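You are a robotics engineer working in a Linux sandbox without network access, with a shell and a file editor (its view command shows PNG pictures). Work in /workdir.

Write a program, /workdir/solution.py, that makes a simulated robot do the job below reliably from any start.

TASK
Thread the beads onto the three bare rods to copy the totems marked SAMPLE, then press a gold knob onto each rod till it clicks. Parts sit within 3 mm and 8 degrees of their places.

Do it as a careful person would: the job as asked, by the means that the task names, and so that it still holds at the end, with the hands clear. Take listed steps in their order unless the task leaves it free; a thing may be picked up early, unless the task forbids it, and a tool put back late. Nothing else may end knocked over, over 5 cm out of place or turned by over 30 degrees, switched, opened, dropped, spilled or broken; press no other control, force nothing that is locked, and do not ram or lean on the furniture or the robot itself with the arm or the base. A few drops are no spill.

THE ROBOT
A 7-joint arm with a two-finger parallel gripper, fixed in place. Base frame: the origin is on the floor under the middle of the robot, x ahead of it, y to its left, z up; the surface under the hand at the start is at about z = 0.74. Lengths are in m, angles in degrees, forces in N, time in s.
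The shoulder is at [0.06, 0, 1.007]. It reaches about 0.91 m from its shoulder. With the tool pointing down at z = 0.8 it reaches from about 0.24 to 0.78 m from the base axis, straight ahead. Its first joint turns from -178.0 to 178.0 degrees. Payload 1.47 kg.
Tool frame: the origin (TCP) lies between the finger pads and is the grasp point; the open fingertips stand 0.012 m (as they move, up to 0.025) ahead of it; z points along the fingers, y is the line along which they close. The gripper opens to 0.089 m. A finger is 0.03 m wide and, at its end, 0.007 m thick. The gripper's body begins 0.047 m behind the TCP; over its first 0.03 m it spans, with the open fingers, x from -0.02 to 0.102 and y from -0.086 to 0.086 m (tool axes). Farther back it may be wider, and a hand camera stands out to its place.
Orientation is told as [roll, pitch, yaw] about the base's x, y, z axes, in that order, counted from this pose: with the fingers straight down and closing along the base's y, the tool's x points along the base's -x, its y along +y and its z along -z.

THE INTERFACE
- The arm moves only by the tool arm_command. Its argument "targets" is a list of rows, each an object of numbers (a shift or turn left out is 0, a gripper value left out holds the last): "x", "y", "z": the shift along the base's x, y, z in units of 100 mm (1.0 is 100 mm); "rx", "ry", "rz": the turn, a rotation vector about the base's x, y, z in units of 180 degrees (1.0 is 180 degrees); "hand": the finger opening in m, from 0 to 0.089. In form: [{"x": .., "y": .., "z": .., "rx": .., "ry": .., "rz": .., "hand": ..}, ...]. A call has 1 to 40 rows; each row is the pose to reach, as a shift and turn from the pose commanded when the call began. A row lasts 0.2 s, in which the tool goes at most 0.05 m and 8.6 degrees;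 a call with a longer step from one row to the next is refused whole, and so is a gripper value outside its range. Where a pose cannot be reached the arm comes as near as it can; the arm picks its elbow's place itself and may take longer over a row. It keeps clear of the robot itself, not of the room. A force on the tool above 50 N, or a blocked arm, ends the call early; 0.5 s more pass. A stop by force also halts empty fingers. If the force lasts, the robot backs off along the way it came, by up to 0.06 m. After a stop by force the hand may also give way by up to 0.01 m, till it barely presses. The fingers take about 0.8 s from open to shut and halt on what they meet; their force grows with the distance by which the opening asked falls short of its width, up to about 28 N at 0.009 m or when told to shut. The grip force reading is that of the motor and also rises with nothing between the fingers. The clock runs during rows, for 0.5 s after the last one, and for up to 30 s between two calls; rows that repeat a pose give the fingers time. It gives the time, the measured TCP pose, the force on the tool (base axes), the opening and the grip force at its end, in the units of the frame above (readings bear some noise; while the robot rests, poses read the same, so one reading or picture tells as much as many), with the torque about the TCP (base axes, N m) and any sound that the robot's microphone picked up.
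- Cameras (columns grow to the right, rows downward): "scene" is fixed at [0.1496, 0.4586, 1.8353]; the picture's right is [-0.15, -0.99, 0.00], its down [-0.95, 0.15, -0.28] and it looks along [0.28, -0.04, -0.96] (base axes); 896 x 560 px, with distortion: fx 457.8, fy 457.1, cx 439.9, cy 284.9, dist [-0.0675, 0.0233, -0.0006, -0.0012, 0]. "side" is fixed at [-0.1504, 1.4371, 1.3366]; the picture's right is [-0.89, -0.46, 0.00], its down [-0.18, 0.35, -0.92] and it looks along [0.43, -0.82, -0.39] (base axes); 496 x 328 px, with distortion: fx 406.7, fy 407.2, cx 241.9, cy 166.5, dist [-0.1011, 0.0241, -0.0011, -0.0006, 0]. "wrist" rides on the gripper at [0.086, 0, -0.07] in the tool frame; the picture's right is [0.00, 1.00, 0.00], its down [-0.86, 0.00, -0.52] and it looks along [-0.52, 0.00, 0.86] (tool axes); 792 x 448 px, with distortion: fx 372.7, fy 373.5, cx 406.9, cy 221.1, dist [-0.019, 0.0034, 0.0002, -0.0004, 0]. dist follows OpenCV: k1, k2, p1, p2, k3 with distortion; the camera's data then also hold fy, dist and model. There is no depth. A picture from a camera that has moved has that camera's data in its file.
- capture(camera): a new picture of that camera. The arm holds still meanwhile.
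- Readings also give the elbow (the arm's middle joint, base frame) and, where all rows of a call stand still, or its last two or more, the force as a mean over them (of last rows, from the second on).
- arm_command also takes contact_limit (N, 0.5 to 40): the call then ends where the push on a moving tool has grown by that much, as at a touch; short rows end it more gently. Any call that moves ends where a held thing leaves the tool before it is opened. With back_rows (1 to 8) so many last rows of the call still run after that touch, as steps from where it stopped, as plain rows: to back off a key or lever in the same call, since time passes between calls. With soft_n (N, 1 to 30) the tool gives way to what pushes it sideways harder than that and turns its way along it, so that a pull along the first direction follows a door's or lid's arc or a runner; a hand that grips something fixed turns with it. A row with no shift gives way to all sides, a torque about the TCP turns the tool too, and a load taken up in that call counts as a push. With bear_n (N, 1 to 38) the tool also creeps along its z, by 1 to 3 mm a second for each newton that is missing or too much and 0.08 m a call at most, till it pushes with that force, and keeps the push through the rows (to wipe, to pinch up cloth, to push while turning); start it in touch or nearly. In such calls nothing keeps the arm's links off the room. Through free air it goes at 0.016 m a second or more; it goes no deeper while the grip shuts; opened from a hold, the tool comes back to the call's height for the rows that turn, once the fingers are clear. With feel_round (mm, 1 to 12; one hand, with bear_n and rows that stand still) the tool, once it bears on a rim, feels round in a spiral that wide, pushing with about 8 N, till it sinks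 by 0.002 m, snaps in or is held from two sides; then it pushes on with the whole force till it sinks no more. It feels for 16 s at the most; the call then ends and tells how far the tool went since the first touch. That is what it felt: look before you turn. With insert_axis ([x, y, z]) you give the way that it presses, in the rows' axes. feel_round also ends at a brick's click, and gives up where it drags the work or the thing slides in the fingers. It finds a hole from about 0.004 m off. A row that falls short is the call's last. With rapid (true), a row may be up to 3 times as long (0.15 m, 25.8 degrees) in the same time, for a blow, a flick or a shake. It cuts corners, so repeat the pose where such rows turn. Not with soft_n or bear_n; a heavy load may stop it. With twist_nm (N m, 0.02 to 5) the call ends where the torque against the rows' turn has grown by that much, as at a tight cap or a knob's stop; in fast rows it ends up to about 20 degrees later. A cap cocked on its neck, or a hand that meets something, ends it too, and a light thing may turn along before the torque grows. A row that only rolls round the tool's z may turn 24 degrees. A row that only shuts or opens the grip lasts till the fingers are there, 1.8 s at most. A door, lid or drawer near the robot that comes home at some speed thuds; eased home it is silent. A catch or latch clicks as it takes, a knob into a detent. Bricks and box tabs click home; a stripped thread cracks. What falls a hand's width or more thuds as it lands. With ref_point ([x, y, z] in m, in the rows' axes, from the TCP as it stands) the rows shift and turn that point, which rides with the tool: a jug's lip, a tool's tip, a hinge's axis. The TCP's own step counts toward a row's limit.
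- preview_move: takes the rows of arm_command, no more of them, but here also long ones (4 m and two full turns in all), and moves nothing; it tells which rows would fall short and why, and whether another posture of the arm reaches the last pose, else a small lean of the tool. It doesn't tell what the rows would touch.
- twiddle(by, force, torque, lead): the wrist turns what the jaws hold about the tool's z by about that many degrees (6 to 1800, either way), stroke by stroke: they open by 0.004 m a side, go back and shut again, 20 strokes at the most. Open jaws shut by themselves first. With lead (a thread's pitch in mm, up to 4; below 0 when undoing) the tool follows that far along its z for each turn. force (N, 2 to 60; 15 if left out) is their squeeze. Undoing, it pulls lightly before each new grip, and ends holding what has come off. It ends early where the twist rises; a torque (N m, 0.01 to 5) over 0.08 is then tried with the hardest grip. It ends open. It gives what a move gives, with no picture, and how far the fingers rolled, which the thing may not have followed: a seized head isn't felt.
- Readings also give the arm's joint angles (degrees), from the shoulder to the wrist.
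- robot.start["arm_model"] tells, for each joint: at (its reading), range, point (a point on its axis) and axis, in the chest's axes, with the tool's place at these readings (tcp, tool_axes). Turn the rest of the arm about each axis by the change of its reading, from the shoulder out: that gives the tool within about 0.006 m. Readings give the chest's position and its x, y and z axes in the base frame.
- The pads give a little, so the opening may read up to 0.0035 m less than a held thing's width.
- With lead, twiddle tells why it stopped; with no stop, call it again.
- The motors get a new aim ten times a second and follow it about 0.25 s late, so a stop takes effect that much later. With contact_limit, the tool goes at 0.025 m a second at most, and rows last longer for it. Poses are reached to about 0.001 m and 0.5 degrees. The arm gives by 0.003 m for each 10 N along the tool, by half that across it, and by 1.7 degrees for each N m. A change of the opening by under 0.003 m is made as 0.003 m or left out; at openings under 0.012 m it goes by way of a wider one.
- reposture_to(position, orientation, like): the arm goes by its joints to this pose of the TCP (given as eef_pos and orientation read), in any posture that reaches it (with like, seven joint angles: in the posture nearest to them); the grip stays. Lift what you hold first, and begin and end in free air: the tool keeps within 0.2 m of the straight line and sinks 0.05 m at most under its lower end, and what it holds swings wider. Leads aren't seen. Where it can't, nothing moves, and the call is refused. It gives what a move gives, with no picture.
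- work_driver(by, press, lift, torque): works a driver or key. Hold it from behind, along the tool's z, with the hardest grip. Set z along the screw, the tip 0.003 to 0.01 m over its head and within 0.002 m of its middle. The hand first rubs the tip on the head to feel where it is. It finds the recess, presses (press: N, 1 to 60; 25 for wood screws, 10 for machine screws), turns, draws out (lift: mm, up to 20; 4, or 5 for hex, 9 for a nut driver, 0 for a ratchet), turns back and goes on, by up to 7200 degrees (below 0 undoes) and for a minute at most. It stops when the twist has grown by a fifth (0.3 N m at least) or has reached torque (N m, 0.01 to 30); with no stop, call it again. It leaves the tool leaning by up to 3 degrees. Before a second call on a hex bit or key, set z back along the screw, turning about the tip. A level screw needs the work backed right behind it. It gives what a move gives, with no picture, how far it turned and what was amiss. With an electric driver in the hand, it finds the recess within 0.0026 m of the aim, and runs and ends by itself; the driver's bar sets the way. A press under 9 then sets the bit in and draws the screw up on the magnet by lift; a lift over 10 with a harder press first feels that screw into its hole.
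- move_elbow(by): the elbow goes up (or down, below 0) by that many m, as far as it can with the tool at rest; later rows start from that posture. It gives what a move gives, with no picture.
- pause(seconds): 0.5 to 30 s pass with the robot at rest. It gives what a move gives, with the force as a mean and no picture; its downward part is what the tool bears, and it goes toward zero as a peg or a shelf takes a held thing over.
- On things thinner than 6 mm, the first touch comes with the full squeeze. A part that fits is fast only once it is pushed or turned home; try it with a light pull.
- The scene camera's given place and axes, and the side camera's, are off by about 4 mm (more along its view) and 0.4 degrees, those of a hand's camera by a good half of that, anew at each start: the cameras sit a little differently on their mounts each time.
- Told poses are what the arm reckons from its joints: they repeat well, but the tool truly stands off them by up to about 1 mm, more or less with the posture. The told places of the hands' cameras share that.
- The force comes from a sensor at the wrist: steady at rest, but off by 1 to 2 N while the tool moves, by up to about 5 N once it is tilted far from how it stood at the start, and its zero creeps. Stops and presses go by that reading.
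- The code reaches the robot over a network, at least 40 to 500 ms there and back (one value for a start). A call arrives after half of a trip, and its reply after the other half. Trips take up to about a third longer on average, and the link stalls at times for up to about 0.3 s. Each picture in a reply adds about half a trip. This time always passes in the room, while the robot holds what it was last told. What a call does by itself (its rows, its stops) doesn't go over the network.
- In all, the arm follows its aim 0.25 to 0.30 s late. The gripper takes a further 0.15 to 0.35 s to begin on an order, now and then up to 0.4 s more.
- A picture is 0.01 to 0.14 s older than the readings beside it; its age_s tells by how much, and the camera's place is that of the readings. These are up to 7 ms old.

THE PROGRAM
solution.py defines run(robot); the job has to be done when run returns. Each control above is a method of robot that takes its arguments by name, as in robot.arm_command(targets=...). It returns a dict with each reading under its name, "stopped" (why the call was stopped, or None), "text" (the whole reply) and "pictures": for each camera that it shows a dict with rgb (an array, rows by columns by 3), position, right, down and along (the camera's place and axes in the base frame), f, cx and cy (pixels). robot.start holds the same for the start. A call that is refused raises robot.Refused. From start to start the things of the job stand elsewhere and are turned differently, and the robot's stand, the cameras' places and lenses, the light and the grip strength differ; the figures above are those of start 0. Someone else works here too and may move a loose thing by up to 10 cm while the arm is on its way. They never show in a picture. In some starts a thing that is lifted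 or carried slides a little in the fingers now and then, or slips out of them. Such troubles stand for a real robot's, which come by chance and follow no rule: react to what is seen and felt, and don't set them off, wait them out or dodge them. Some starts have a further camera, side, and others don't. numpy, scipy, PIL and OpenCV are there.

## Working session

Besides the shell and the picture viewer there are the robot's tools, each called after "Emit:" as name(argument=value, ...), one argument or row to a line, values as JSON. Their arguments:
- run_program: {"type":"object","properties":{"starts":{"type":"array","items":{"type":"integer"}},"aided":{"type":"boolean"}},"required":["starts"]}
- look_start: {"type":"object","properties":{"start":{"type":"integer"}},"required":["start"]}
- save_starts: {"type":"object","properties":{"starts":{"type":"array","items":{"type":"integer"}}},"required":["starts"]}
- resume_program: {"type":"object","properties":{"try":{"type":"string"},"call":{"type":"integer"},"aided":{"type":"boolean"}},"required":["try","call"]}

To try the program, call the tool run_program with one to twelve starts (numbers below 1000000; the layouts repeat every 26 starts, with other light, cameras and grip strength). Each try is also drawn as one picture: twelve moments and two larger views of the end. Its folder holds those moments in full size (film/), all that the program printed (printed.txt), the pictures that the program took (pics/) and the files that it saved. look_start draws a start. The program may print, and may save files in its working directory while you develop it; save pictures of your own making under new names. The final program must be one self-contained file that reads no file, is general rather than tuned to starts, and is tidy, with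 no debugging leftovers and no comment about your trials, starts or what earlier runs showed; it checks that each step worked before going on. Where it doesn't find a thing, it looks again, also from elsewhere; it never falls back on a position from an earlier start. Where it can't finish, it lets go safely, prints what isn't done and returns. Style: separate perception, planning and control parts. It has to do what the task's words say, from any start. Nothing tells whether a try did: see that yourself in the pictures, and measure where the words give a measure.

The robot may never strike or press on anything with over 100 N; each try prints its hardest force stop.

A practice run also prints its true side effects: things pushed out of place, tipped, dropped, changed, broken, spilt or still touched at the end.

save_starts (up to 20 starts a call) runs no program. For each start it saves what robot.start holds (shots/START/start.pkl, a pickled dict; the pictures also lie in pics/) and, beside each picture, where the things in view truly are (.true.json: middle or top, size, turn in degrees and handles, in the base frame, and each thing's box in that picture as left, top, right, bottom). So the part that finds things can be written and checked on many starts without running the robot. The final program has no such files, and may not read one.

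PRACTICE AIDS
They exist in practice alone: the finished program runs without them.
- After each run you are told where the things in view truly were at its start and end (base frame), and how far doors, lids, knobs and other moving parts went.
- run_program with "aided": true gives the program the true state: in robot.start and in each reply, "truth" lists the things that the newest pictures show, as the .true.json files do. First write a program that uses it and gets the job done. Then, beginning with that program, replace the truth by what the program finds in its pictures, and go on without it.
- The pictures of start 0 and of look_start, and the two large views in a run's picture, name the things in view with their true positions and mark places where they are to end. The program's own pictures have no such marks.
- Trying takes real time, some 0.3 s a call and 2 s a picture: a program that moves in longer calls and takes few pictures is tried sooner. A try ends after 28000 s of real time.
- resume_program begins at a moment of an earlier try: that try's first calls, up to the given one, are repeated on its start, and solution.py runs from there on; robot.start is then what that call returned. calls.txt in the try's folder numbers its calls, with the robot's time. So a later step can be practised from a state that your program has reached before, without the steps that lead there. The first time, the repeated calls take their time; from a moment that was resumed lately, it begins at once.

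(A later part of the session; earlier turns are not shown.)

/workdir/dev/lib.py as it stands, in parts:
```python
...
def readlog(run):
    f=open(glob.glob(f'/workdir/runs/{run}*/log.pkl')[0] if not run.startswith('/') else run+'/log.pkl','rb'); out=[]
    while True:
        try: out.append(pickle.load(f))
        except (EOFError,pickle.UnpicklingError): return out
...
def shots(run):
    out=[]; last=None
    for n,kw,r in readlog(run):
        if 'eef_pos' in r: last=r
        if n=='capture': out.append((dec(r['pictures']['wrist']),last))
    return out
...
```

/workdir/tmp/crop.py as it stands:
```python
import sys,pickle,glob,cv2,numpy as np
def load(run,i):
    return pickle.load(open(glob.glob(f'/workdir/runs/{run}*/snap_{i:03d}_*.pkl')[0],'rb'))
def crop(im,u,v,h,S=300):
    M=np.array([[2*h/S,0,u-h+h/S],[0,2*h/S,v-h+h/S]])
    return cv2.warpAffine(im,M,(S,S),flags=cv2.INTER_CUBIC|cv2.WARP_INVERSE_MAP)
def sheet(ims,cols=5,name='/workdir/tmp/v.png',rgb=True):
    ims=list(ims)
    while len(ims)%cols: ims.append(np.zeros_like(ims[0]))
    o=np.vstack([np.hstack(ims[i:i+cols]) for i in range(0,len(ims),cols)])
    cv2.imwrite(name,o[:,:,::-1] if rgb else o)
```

View /workdir/tmp/v.png

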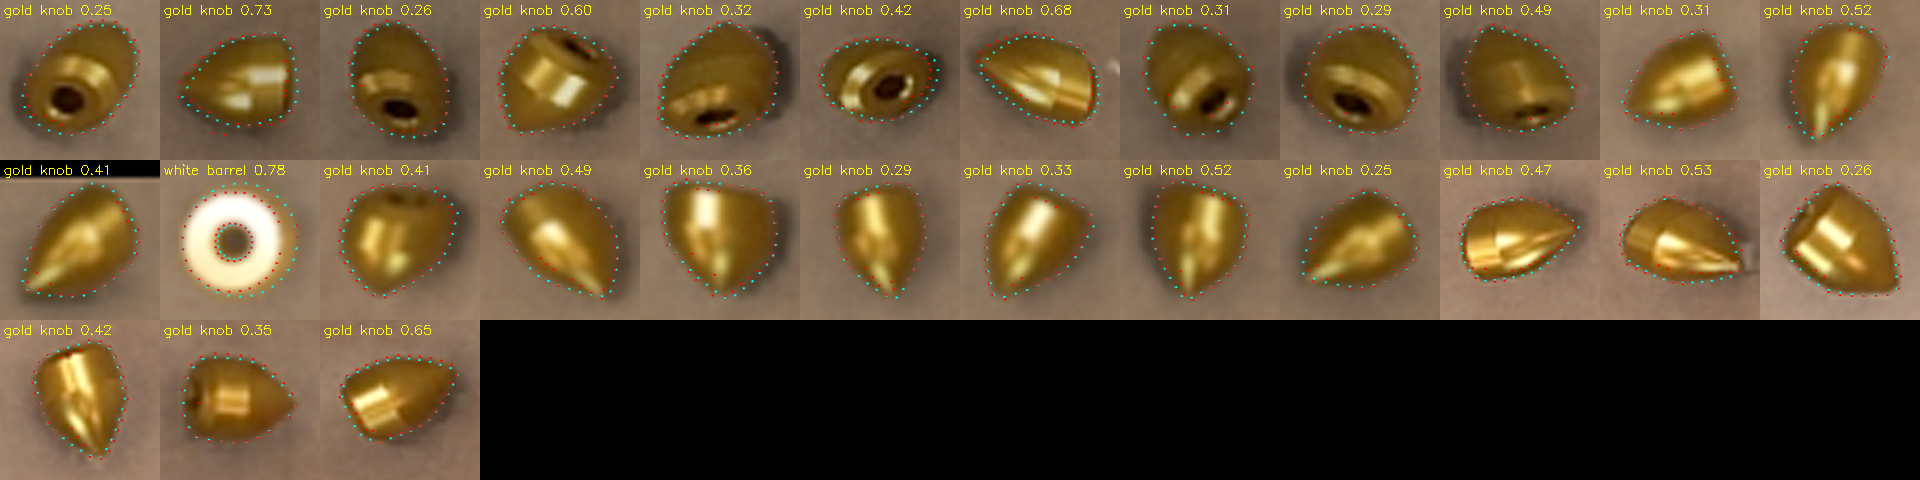

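Emit:
run_program(
  starts=[27,34,39,48],
)

```text
start 27: the program ran to its end; ended at 59 s after 30 calls; force stops 0; side effects: none; picture: runs/012_start27/film.png
truly, at the start (base frame, m): totem base middle [0.269, 0.481, 0.829], turned -45.0 degrees; green bell bead middle [0.107, 0.579, 0.752], turned 58.0 degrees; white ball bead middle [0.523, 0.493, 0.756], turned 111.0 degrees; pink disc bead middle [0.483, 0.557, 0.746], turned -130.0 degrees; yellow barrel bead middle [0.094, 0.417, 0.754], turned -40.0 degrees; blue diamond bead middle [0.286, 0.27, 0.752], turned -87.0 degrees; blue bell bead middle [0.02, 0.52, 0.752], turned 113.0 degrees; yellow disc bead middle [0.548, 0.224, 0.746], turned -28.0 degrees; red ball bead middle [0.172, 0.66, 0.756], turned -104.0 degrees; white disc bead middle [0.276, 0.596, 0.746], turned -127.0 degrees; green barrel bead middle [0.232, 0.795, 0.754], turned -32.0 degrees; pink diamond bead middle [0.419, 0.279, 0.752], turned 31.0 degrees; blue disc bead middle [0.578, 0.361, 0.746], turned 80.0 degrees; orange bell bead middle [0.37, 0.337, 0.752], turned 137.0 degrees; blue barrel bead middle [0.163, 0.411, 0.754], turned 36.0 degrees; white diamond bead middle [0.381, 0.502, 0.752], turned 29.0 degrees
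truly, at the end (base frame, m): totem base middle [0.269, 0.481, 0.829], turned -45.0 degrees; green bell bead middle [0.107, 0.579, 0.752], turned 58.0 degrees; white ball bead middle [0.523, 0.493, 0.756], turned 111.0 degrees; pink disc bead middle [0.483, 0.557, 0.746], turned -130.0 degrees; yellow barrel bead middle [0.094, 0.417, 0.754], turned -40.0 degrees; blue diamond bead middle [0.286, 0.27, 0.752], turned -87.0 degrees; blue bell bead middle [0.02, 0.52, 0.752], turned 113.0 degrees; yellow disc bead middle [0.548, 0.224, 0.746], turned -28.0 degrees; red ball bead middle [0.172, 0.66, 0.756], turned -104.0 degrees; white disc bead middle [0.276, 0.596, 0.746], turned -127.0 degrees; green barrel bead middle [0.232, 0.795, 0.754], turned -32.0 degrees; pink diamond bead middle [0.419, 0.279, 0.752], turned 31.0 degrees; blue disc bead middle [0.578, 0.361, 0.746], turned 80.0 degrees; orange bell bead middle [0.37, 0.337, 0.752], turned 137.0 degrees; blue barrel bead middle [0.163, 0.411, 0.754], turned 36.0 degrees; white diamond bead middle [0.381, 0.502, 0.752], turned 29.0 degrees
58.5

start 34: the program ran to its end; ended at 55 s after 30 calls; force stops 0; side effects: none; picture: runs/012_start34/film.png
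truly, at the start (base frame, m): totem base middle [0.737, 0.215, 0.829], turned -136.0 degrees; green bell bead middle [0.318, 0.656, 0.752], turned -6.0 degrees; white ball bead middle [0.75, 0.059, 0.756], turned -64.0 degrees; pink disc bead middle [0.645, 0.055, 0.746], turned -40.0 degrees; yellow barrel bead middle [0.37, 0.096, 0.754], turned 112.0 degrees; blue diamond bead middle [0.519, 0.109, 0.752], turned 150.0 degrees; blue bell bead middle [0.422, 0.33, 0.752], turned 129.0 degrees; yellow disc bead middle [0.442, 0.054, 0.746], turned 21.0 degrees; red ball bead middle [0.173, 0.669, 0.756], turned -149.0 degrees; white disc bead middle [0.116, 0.472, 0.746], turned 118.0 degrees; green barrel bead middle [0.17, 0.308, 0.754], turned -126.0 degrees; pink diamond bead middle [0.569, 0.377, 0.752], turned -84.0 degrees; blue disc bead middle [0.431, 0.173, 0.746], turned -78.0 degrees; orange bell bead middle [0.337, 0.35, 0.752], turned -140.0 degrees; blue barrel bead middle [0.387, 0.575, 0.754], turned -176.0 degrees; white diamond bead middle [0.452, 0.478, 0.752], turned -47.0 degrees
truly, at the end (base frame, m): totem base middle [0.737, 0.215, 0.829], turned -136.0 degrees; green bell bead middle [0.318, 0.656, 0.752], turned -6.0 degrees; white ball bead middle [0.75, 0.059, 0.756], turned -64.0 degrees; pink disc bead middle [0.645, 0.055, 0.746], turned -40.0 degrees; yellow barrel bead middle [0.37, 0.096, 0.754], turned 112.0 degrees; blue diamond bead middle [0.519, 0.109, 0.752], turned 150.0 degrees; blue bell bead middle [0.422, 0.33, 0.752], turned 129.0 degrees; yellow disc bead middle [0.442, 0.054, 0.746], turned 21.0 degrees; red ball bead middle [0.173, 0.669, 0.756], turned -149.0 degrees; white disc bead middle [0.116, 0.472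, 0.746], turned 118.0 degrees; green barrel bead middle [0.17, 0.308, 0.754], turned -126.0 degrees; pink diamond bead middle [0.569, 0.377, 0.752], turned -84.0 degrees; blue disc bead middle [0.431, 0.173, 0.746], turned -78.0 degrees; orange bell bead middle [0.337, 0.35, 0.752], turned -140.0 degrees; blue barrel bead middle [0.387, 0.575, 0.754], turned -176.0 degrees; white diamond bead middle [0.452, 0.478, 0.752], turned -47.0 degrees
54.7

start 39: the program ran to its end; ended at 50 s after 30 calls; force stops 0; side effects: none; picture: runs/012_start39/film.png
truly, at the start (base frame, m): totem base middle [0.464, 0.124, 0.829], turned 176.0 degrees; green bell bead middle [0.433, 0.273, 0.752], turned -156.0 degrees; white ball bead middle [0.787, -0.064, 0.756], turned 17.0 degrees; pink disc bead middle [0.395, -0.158, 0.746], turned 158.0 degrees; yellow barrel bead middle [0.515, -0.239, 0.754], turned 72.0 degrees; blue diamond bead middle [0.31, -0.121, 0.752], turned 129.0 degrees; blue bell bead middle [0.601, 0.429, 0.752], turned -174.0 degrees; yellow disc bead middle [0.761, -0.177, 0.746], turned 78.0 degrees; red ball bead middle [0.355, 0.396, 0.756], turned 122.0 degrees; white disc bead middle [0.725, 0.062, 0.746], turned 180.0 degrees; green barrel bead middle [0.311, 0.294, 0.754], turned 47.0 degrees; pink diamond bead middle [0.548, -0.045, 0.752], turned -1.0 degrees; blue disc bead middle [0.653, -0.266, 0.746], turned 8.0 degrees; orange bell bead middle [0.449, -0.26, 0.752], turned -74.0 degrees; blue barrel bead middle [0.495, 0.349, 0.754], turned -121.0 degrees; white diamond bead middle [0.355, 0.017, 0.752], turned -79.0 degrees
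truly, at the end (base frame, m): totem base middle [0.464, 0.124, 0.829], turned 176.0 degrees; green bell bead middle [0.433, 0.273, 0.752], turned -156.0 degrees; white ball bead middle [0.787, -0.064, 0.756], turned 17.0 degrees; pink disc bead middle [0.395, -0.158, 0.746], turned 158.0 degrees; yellow barrel bead middle [0.515, -0.239, 0.754], turned 72.0 degrees; blue diamond bead middle [0.31, -0.121, 0.752], turned 129.0 degrees; blue bell bead middle [0.601, 0.429, 0.752], turned -174.0 degrees; yellow disc bead middle [0.761, -0.177, 0.746], turned 78.0 degrees; red ball bead middle [0.355, 0.396, 0.756], turned 122.0 degrees; white disc bead middle [0.725, 0.062, 0.746], turned 180.0 degrees; green barrel bead middle [0.311, 0.294, 0.754], turned 47.0 degrees; pink diamond bead middle [0.548, -0.045, 0.752], turned -1.0 degrees; blue disc bead middle [0.653, -0.266, 0.746], turned 8.0 degrees; orange bell bead middle [0.449, -0.26, 0.752], turned -74.0 degrees; blue barrel bead middle [0.495, 0.349, 0.754], turned -121.0 degrees; white diamond bead middle [0.355, 0.017, 0.752], turned -79.0 degrees
49.9

start 48: the program crashed; ended at 11 s after 7 calls; force stops 0; side effects: none; picture: runs/012_start48/film.png
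truly, at the start (base frame, m): totem base middle [0.732, -0.118, 0.829], turned -3.0 degrees; green bell bead middle [0.496, -0.074, 0.752], turned 6.0 degrees; white ball bead middle [0.805, -0.285, 0.756], turned 20.0 degrees; pink disc bead middle [0.347, -0.337, 0.746], turned 91.0 degrees; yellow barrel bead middle [0.583, -0.032, 0.754], turned 116.0 degrees; blue diamond bead middle [0.373, -0.079, 0.752], turned 14.0 degrees; blue bell bead middle [0.596, 0.037, 0.752], turned 34.0 degrees; yellow disc bead middle [0.564, -0.469, 0.746], turned -56.0 degrees; red ball bead middle [0.65, 0.205, 0.756], turned -58.0 degrees; white disc bead middle [0.372, 0.122, 0.746], turned -22.0 degrees; green barrel bead middle [0.501, 0.378, 0.754], turned 24.0 degrees; pink diamond bead middle [0.688, -0.439, 0.752], turned 152.0 degrees; blue disc bead middle [0.603, -0.37, 0.746], turned -45.0 degrees; orange bell bead middle [0.485, -0.297, 0.752], turned 20.0 degrees; blue barrel bead middle [0.675, 0.113, 0.754], turned 51.0 degrees; white diamond bead middle [0.501, -0.14, 0.752], turned 3.0 degrees
truly, at the end (base frame, m): totem base middle [0.732, -0.118, 0.829], turned -3.0 degrees; green bell bead middle [0.496, -0.074, 0.752], turned 6.0 degrees; white ball bead middle [0.805, -0.285, 0.756], turned 20.0 degrees; pink disc bead middle [0.347, -0.337, 0.746], turned 91.0 degrees; yellow barrel bead middle [0.583, -0.032, 0.754], turned 116.0 degrees; blue diamond bead middle [0.373, -0.079, 0.752], turned 14.0 degrees; blue bell bead middle [0.596, 0.037, 0.752], turned 34.0 degrees; yellow disc bead middle [0.564, -0.469, 0.746], turned -56.0 degrees; red ball bead middle [0.65, 0.205, 0.756], turned -58.0 degrees; white disc bead middle [0.372, 0.122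, 0.746], turned -22.0 degrees; green barrel bead middle [0.501, 0.378, 0.754], turned 24.0 degrees; pink diamond bead middle [0.688, -0.439, 0.752], turned 152.0 degrees; blue disc bead middle [0.603, -0.37, 0.746], turned -45.0 degrees; orange bell bead middle [0.485, -0.297, 0.752], turned 20.0 degrees; blue barrel bead middle [0.675, 0.113, 0.754], turned 51.0 degrees; white diamond bead middle [0.501, -0.14, 0.752], turned 3.0 degrees
Traceback (most recent call last):
  File "solution.py", line 880, in run
    def run(robot): _run(Recorder(robot))
                    ~~~~^^^^^^^^^^^^^^^^^
  File "solution.py", line 851, in run
    V=[look(q) for q in poses]; tc=table_colour(V,spot)
       ~~~~^^^
  File "solution.py", line 850, in look
    def look(q,hand=0): arm.follow([q],hand); return View(arm.picture(),mount,arm.position,arm.axes,arm.opening)
                        ~~~~~~~~~~^^^^^^^^^^
  File "solution.py", line 832, in follow
    raise Trouble(self.reading["stopped"] or "the arm fell short of its goal")
<run_path>.Trouble: the arm fell short of its goal
```

```bash
cd /workdir; wc -l src/*; python3 - <<'E'
import sys; sys.path.insert(0,'/workdir/dev')
from lib import *
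L=readlog('012_start48')
for n,kw,r in L:
    if 'eef_pos' in r: print(n,r['clock'],r['eef_pos'],r['orientation'],r['joint angles'],len(kw.get('targets',[])),{k:v for k,v in r.items() if k not in ('clock','eef_pos','orientation','joint angles','pictures','arm_model','text','elbow','ft_force','torque','chest position','chest axes','gripper_width','grip_force','mean force') and v and 'joints allow' not in k})
print(L[-1][1]['targets'][-1])
for run in ('012_start27','012_start39'):
  for n,kw,r in readlog(run):
    if 'eef_pos' in r: print(n,r['clock'],r['joint angles'],len(kw.get('targets',[])))
E
```

```text
  135 src/00_head.py
  132 src/10_things.py
  197 src/20_views.py
  176 src/22_finding.py
  112 src/30_planning.py
   91 src/40_control.py
  843 total
start 0.0 [0.4566, -0.0776, 1.0214] [0.0, 0.0, 0.0] [-96.8, -47.4, 62.5, 119.7, 40.8, 87.7, 133.6] 0 {}
arm_command 1.8 [0.4564, -0.078, 1.1202] [0.1, 0.1, 0.0] [-99.7, -41.6, 57.7, 103.2, 34.7, 100.2, 137.0] 5 {}
reposture_to 5.6 [0.3196, -0.3041, 1.0998] [-0.1, 24.8, 130.4] [-73.2, -36.8, 17.9, 134.6, 16.2, 56.6, -12.9] 0 {}
arm_command 6.7 [0.3198, -0.3041, 1.0999] [-0.1, 24.8, 130.3] [-73.2, -36.8, 17.9, 134.6, 16.2, 56.6, -12.8] 2 {}
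arm_command 9.4 [0.4591, -0.0311, 1.1007] [0.4, 25.4, 176.0] [-48.1, -42.8, 31.3, 133.9, 30.9, 61.3, -24.9] 9 {}
arm_command 10.5 [0.4595, -0.0204, 1.1001] [0.1, 25.2, 177.2] [-49.0, -43.7, 32.7, 133.7, 32.7, 62.4, -26.1] 9 {'out of reach, approached as far as the arm can': "row 1 (row 1: the arm would meet the robot's body; short by 0.011 m and 2.0 degrees)"}
{'x': -0.9481041094995213, 'y': 2.910871562459241, 'z': -0.002100000000000435, 'rx': 0.0003734329684703519, 'ry': 0.000843532005645273, 'rz': 0.24948626330699963, 'hand': 0.0}
start 0.0 [63.0, -27.1, 1.1, 130.6, 0.6, 76.4, -116.1] 0
arm_command 1.7 [62.7, -25.7, 1.4, 116.4, 0.4, 89.2, -116.1] 4
reposture_to 4.9 [96.0, -35.0, 5.1, 135.3, 4.3, 54.7, -3.2] 0
arm_command 6.1 [96.0, -34.8, 4.9, 135.0, 4.3, 54.8, -3.5] 2
arm_command 9.5 [69.3, -35.3, -9.1, 135.1, -8.1, 55.0, 6.5] 9
arm_command 12.8 [44.3, -38.7, -23.7, 134.5, -22.2, 57.9, 17.3] 9
arm_command 15.5 [41.5, -17.3, -33.6, 126.6, -25.1, 19.2, 18.3] 6
arm_command 19.0 [64.9, -15.9, -23.7, 127.3, -17.1, 17.8, 12.5] 10
arm_command 22.6 [86.6, -14.9, -11.9, 127.6, -8.0, 17.3, 5.9] 10
arm_command 26.1 [107.0, -14.7, 1.3, 127.7, 0.4, 17.1, -0.4] 10
arm_command 35.7 [65.9, 8.5, 0.6, 101.1, 0.1, 70.4, 134.9] 25
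arm_command 40.0 [62.4, 2.3, 7.4, 104.2, -8.5, 67.0, 51.1] 14
arm_command 44.2 [56.2, 9.4, 11.1, 103.5, -1.8, 67.4, -43.6] 14
arm_command 48.5 [53.1, 0.2, 17.8, 109.7, -12.9, 60.9, -125.1] 14
arm_command 52.1 [73.0, 33.0, 9.7, 68.7, -55.6, 52.1, -107.1] 11
arm_command 53.9 [73.1, 33.9, 8.1, 74.9, -59.7, 47.0, -100.1] 4
arm_command 56.8 [81.6, 51.7, 10.4, 38.1, -54.3, 64.3, -113.2] 7
arm_command 58.5 [80.3, 48.6, 9.1, 51.1, -57.1, 57.2, -105.0] 4
start 0.0 [60.5, -22.1, -24.1, 116.4, -8.9, 84.1, -141.0] 0
arm_command 1.7 [60.6, -21.2, -23.6, 110.9, -8.3, 88.7, -141.4] 2
reposture_to 5.0 [25.9, -36.9, 18.0, 134.7, 16.5, 56.7, -13.2] 0
arm_command 6.0 [26.0, -36.9, 18.0, 134.8, 16.5, 56.5, -13.3] 2
arm_command 8.7 [0.3, -34.8, 3.3, 135.3, 3.2, 54.4, -2.6] 9
arm_command 11.3 [-25.5, -35.6, -11.4, 135.1, -10.0, 55.3, 8.0] 9
arm_command 13.3 [-28.3, -15.2, -17.4, 127.5, -12.9, 17.3, 9.7] 6
arm_command 16.1 [-7.4, -14.7, -4.7, 127.6, -4.9, 17.1, 4.0] 10
arm_command 18.9 [14.8, -14.7, 6.9, 127.7, 5.3, 16.8, -3.9] 10
arm_command 21.8 [36.0, -15.5, 19.2, 127.6, 13.6, 17.3, -9.9] 10
arm_command 30.7 [-23.9, -12.6, 37.8, 121.9, 8.3, 68.6, 128.1] 25
arm_command 34.4 [-13.1, -19.1, 29.7, 123.8, 2.7, 65.6, 42.6] 14
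arm_command 38.0 [-0.5, -9.6, 16.7, 124.7, 3.2, 64.6, -47.6] 14
arm_command 41.6 [9.8, -19.1, 11.5, 128.8, -8.6, 60.0, -127.6] 14
arm_command 44.4 [7.7, 7.4, 22.2, 103.6, -59.5, 47.0, -97.0] 10
arm_command 45.8 [8.3, 10.1, 21.0, 108.0, -66.7, 43.5, -88.4] 4
arm_command 48.5 [26.6, 34.6, 22.6, 65.2, -65.2, 76.8, -90.8] 8
arm_command 49.9 [25.6, 34.7, 21.5, 72.9, -66.8, 71.9, -84.4] 4
```

```bash
cd /workdir; python3 - <<'E'
import sys; sys.path.insert(0,'/workdir/dev')
from lib import *
ims=[]
for s in (27,34,39):
    S=shots(f'012_start{s}'); ims+=[cv2.resize(p['rgb'][::-1,::-1] if i<2 else p['rgb'],None,fx=.8,fy=.8,interpolation=cv2.INTER_AREA) for i,(p,r) in enumerate(S[-2:]+S[8:9])]
sheet(ims,3)
E
```

```text
(no output)
```

View /workdir/tmp/v.png

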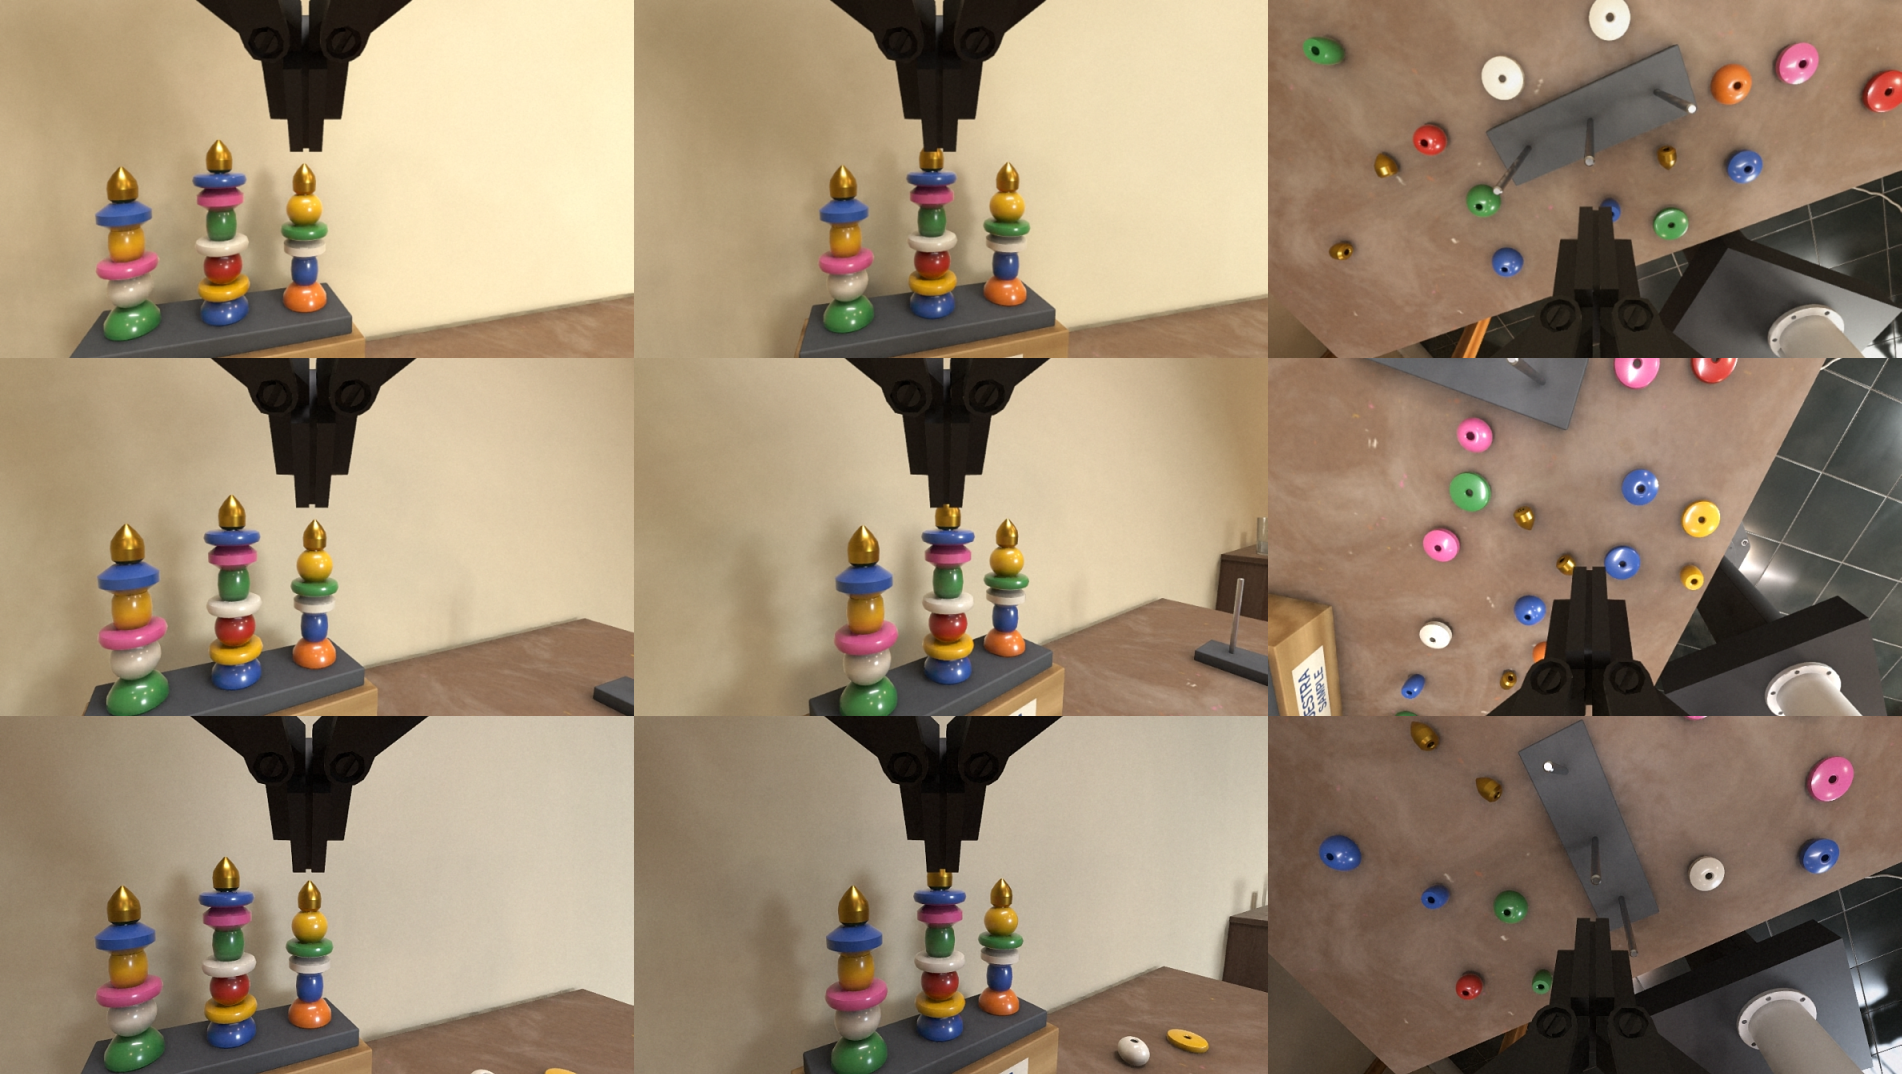

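```bash
cd /workdir && ls && wc -l src/*.py dev/*.py && cat src/00_head.py src/10_things.py
```

```text
dev
pics
runs
shots
solution.py
src
start0
tmp
  135 src/00_head.py
  132 src/10_things.py
  197 src/20_views.py
  176 src/22_finding.py
  112 src/30_planning.py
   91 src/40_control.py
   65 dev/ba.py
   31 dev/ba2.py
   29 dev/ba3.py
   23 dev/ba4.py
   75 dev/base.py
   19 dev/exp_survey.py
   62 dev/fit0.py
   39 dev/lib.py
   18 dev/rec.py
 1204 total
"""Copies the sample totems: threads the beads onto the rods and presses the knobs on.

Lengths are in m, angles in degrees and places in the robot's base frame, unless noted.
"""
import copy
from dataclasses import dataclass, field, replace

import cv2
import numpy as np
from scipy.ndimage import gaussian_filter1d
from scipy.spatial.transform import Rotation

# ======================================================================================
# Geometry
# ======================================================================================

UP = np.array([0.0, 0.0, 1.0])
TABLE_Z = 0.74
SHOULDER = np.array([0.06, 0.0, 1.007])
FULL_OPENING = 0.089
CAMERA_SEAT = np.array([0.086, 0.0, -0.07])  # in the tool frame


class Trouble(Exception):
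    """A step did not work out."""


def unit(v):
    return v / np.linalg.norm(v, axis=-1, keepdims=True)


def wrap(angle):
    return (angle + 180.0) % 360.0 - 180.0


def sind(angle):
    return np.sin(np.radians(angle))


def cosd(angle):
    return np.cos(np.radians(angle))


def level(heading):
    """The level unit vector with this heading."""
    return np.array([cosd(heading), sind(heading), 0.0])


def heading_of(v):
    return float(np.degrees(np.arctan2(v[1], v[0])))


def angle_between(a, b):
    return float(np.degrees(np.arccos(np.clip(unit(a) @ unit(b), -1.0, 1.0))))


def azimuth(p):
    return heading_of(p - SHOULDER)


def radius(p):
    return float(np.hypot(*(p - SHOULDER)[:2]))


def around_shoulder(r, heading, z):
    return np.r_[(SHOULDER + r * level(heading))[:2], z]


def at_height(p, z):
    return np.array([p[0], p[1], z])


def turned(rotation_vector):
    return cv2.Rodrigues(np.asarray(rotation_vector, float))[0]


def box_corners(low, high):
    return np.array([[x, y, z] for x in (low[0], high[0]) for y in (low[1], high[1])
                     for z in (low[2], high[2])])


@dataclass(frozen=True, eq=False)
class Pose:
    """A pose of the tool.

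    The camera side of the hand heads `turn` degrees to the left of straight outward.
    A positive `tilt` raises the camera and points the fingers that way; `roll` leans
    the hand about its heading.
    """
    p: np.ndarray
    turn: float = 0.0
    tilt: float = 0.0
    roll: float = 0.0

    @classmethod
    def headed(cls, p, heading, tilt=0.0, roll=0.0):
        return cls(p, wrap(heading - azimuth(p)), tilt, roll)

    @classmethod
    def from_axes(cls, p, axes, near_turn):
        heading, tilt, roll = Rotation.from_matrix(axes * [1, -1, -1]).as_euler("ZXY", degrees=True)[[0, 2, 1]]
        return cls(p, near_turn + wrap(heading - azimuth(p) - near_turn), -tilt, roll)

    @property
    def heading(self):
        return azimuth(self.p) + self.turn

    @property
    def axes(self):
        return (turned(UP * np.radians(self.heading)) @ turned([np.radians(self.roll), 0, 0])
                @ turned([0, -np.radians(self.tilt), 0])) * [1, -1, -1]

    def moved_to(self, p):
        """The same orientation at another place."""
        return replace(self, p=p, turn=self.turn + wrap(azimuth(self.p) - azimuth(p)))

    def shifted(self, by):
        return self.moved_to(self.p + by)

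    def blend(self, other, share):
        """A pose on the way to another, swinging round the shoulder."""
        a, b = (np.array([radius(q.p), azimuth(q.p), q.p[2], q.turn, q.tilt, q.roll]) for q in (self, other))
        mix = a + (b - a) * share
        return Pose(around_shoulder(*mix[:3]), *mix[3:])

    def span(self, other):
        """The length and the angle of the way to another pose."""
        arc = np.radians(azimuth(other.p) - azimuth(self.p)) * max(radius(self.p), radius(other.p))
        length = np.linalg.norm([radius(other.p) - radius(self.p), arc, other.p[2] - self.p[2]])
        angle = np.hypot(other.heading - self.heading, other.tilt - self.tilt) + abs(other.roll - self.roll)
        return length, angle


def tool_axes(reading):
    return Rotation.from_euler("xyz", reading["orientation"], degrees=True).as_matrix() * [-1, 1, -1]


# ======================================================================================
# The shapes of the things and of the hand
# ======================================================================================

ROD_RADIUS, ROD_SPACING, ROD_SPARE = 0.004, 0.085, 0.014
PLATE_HALF = np.array([0.125, 0.04])
PLATE_TOP = TABLE_Z + 0.02
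SAMPLE_TOP = TABLE_Z + 0.11
SAMPLE_HALF = np.array([0.135, 0.05])
BORE_RADIUS, BORE_CHAMFER = 0.0045, 0.0012
KNOB_DROOP = 9.0
GLOSS_INSET = 0.5  # pixels by which the outline of a glossy, round thing seems to lie inside the true one


def circle(r, z, count=48):
    angles = np.linspace(0, 2 * np.pi, count, endpoint=False)
    return np.c_[r * np.cos(angles), r * np.sin(angles), np.full(count, z)]


class Shape:
    """A turned shape: its profile (radius, height), the height of its waist and half its band's width, in mm."""

    def __init__(self, name, waist, profile, band=0.0):
        self.name, self.waist, self.band = name, waist / 1000, band / 1000
        self.profile = np.array(profile) / 1000
        self.radius, self.height = self.profile.max(axis=0)
        self.cloud = np.concatenate([circle(r, z) for r, z in self.profile])


DISC = Shape("disc", 6, [(12, 0), (24.7, 1.8), (26, 4.8), (26, 7.2), (24.7, 10.2), (12, 12)], band=4.2)
BALL = Shape("ball", 16, [(np.sqrt(19.5 ** 2 - (z - 16) ** 2), z) for z in (0, 2, 5, 8.5, 12, 16, 20, 23.5, 27, 30, 32)])
BARREL = Shape("barrel", 14, [(12.3, 0), (14.4, 7), (15, 14), (14.4, 21), (12.3, 28)])
DIAMOND = Shape("diamond", 12, [(9.5, 0), (22.5, 7.7), (22.5, 16.3), (9.5, 24)], band=4.3)
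BELL = Shape("bell", 5, [(23.3, 0), (24, 3), (24, 6.5), (22.6, 10), (20.7, 14), (18, 18), (14, 21), (10, 24)])
KNOB = Shape("knob", 12, [(9, 0), (11.9, 3), (12.3, 12), (11.7, 17), (10.1, 20), (8.1, 23), (5.9, 26), (3, 29), (1, 31)])
BEAD_SHAPES = (DISC, BALL, BARREL, DIAMOND, BELL)


@dataclass(eq=False)
class Part:
    """A bead or a knob: the middle of its waist, and its axis from foot to head."""
    colour: str
    shape: Shape
    centre: np.ndarray
    axis: np.ndarray = field(default_factory=UP.copy)

    @property
    def name(self):
        return f"{self.colour} {self.shape.name}"

    @property
    def foot(self):
        return self.centre - self.axis * self.shape.waist

    def place(self, points):
        """Points of the shape's own frame in the base frame."""
        side = unit(np.cross(self.axis, UP if abs(self.axis[2]) < 0.9 else [1.0, 0.0, 0.0]))
        return points @ np.array([side, np.cross(self.axis, side), self.axis]) + self.foot

    @property
    def cloud(self):
        return self.place(self.shape.cloud)

    def nudge(self, shift, turn):
        self.centre, self.axis = self.centre + shift, turned(turn) @ self.axis

    def contours(self, view, reach):
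        """The outline, the crease where the band meets the near face, and in a fine search the bore's mouth."""
        shape, cloud = self.shape, self.cloud
        facing = unit(view.position - self.centre) @ self.axis
        points, pixels, normals = view.outline(cloud)
        if shape.band and abs(facing) > 0.3:
            face = view.outline(cloud[np.sign(facing) * (shape.cloud[:, 2] - shape.waist) > 0.99 * shape.band])
            apart = np.linalg.norm(pixels[:, None] - face[1], axis=2).min(axis=1) > reach + 1.5
            found = [(*face, 0.0), (points[apart], pixels[apart], normals[apart], GLOSS_INSET)]
        else:
            found = [(points, pixels, normals, GLOSS_INSET)]
        if reach <= 4 and view.scale(self.centre) > 600 and abs(facing) > 0.45 and shape is not KNOB:
            depth = shape.height - BORE_CHAMFER if facing > 0 else BORE_CHAMFER
            found.append((*view.outline(self.place(circle(BORE_RADIUS, depth)), step=1.5), 0.0))
        return found


@dataclass(eq=False)
class Plate:
    """A plate with three rods in a row: the middle of its top face, and the row's heading."""
    centre: np.ndarray
    heading: float

    def rod(self, index):
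        return self.centre + (index - 1) * ROD_SPACING * level(self.heading)

    def place(self, points):
        return points @ np.array([level(self.heading), level(self.heading + 90), UP]) + self.centre

    def nudge(self, shift, turn):
        self.centre, self.heading = self.centre + shift, self.heading + np.degrees(turn[2])

    def contours(self, view, reach):
        """The edges of the top face."""
        corners = self.place(np.array([[1, 1, 0], [-1, 1, 0], [-1, -1, 0], [1, -1, 0]]) * np.r_[PLATE_HALF, 0])
        rim = np.concatenate([np.linspace(a, b, 12, endpoint=False) for a, b in zip(corners, np.roll(corners, -1, 0))])
        points, pixels, normals = view.outline(rim, step=4.0)
        bare = ~view.lookup(view.near_paint, pixels)
        return [(points[bare], pixels[bare], normals[bare], 0.0)]


def fingertip(opening):
    """How far the fingertips stand ahead of the TCP; they swing on links as they shut."""
    return np.sqrt(0.055 ** 2 - (opening / 2 - 0.0089) ** 2) - 0.03


def finger_boxes(opening):
    """Boxes (low corner, high corner) in the tool frame that hold the fingers."""
    tip, half = fingertip(opening), opening / 2
    left = [((-0.0152, half, tip - 0.04), (0.0152, half + 0.0075, tip)),
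            ((-0.0152, half, tip - 0.04), (0.0152, half + 0.013, tip - 0.017)),
            ((-0.016, half - 0.002, tip - 0.06), (0.016, half + 0.022, tip - 0.04)),
            ((-0.018, 0.012, -0.06), (0.018, half + 0.042, tip - 0.055))]
    right = [((x0, -y1, z0), (x1, -y0, z1)) for (x0, y0, z0), (x1, y1, z1) in left]
    return np.array(left + right)


def hand_boxes(opening):
    """The same for the whole hand: fingers, palm, camera, body and flange."""
    wide = max(0.06, opening / 2 + 0.042)
    return np.concatenate([finger_boxes(opening), [((-0.021, -wide, -0.077), (0.021, wide, -0.047)),
                                                   ((0.0, -0.022, -0.1), (0.108, 0.022, -0.047)),
                                                   ((-0.04, -0.062, -0.16), (0.04, 0.062, -0.077)),
                                                   ((-0.05, -0.05, -0.3), (0.05, 0.05, -0.16))]])
```

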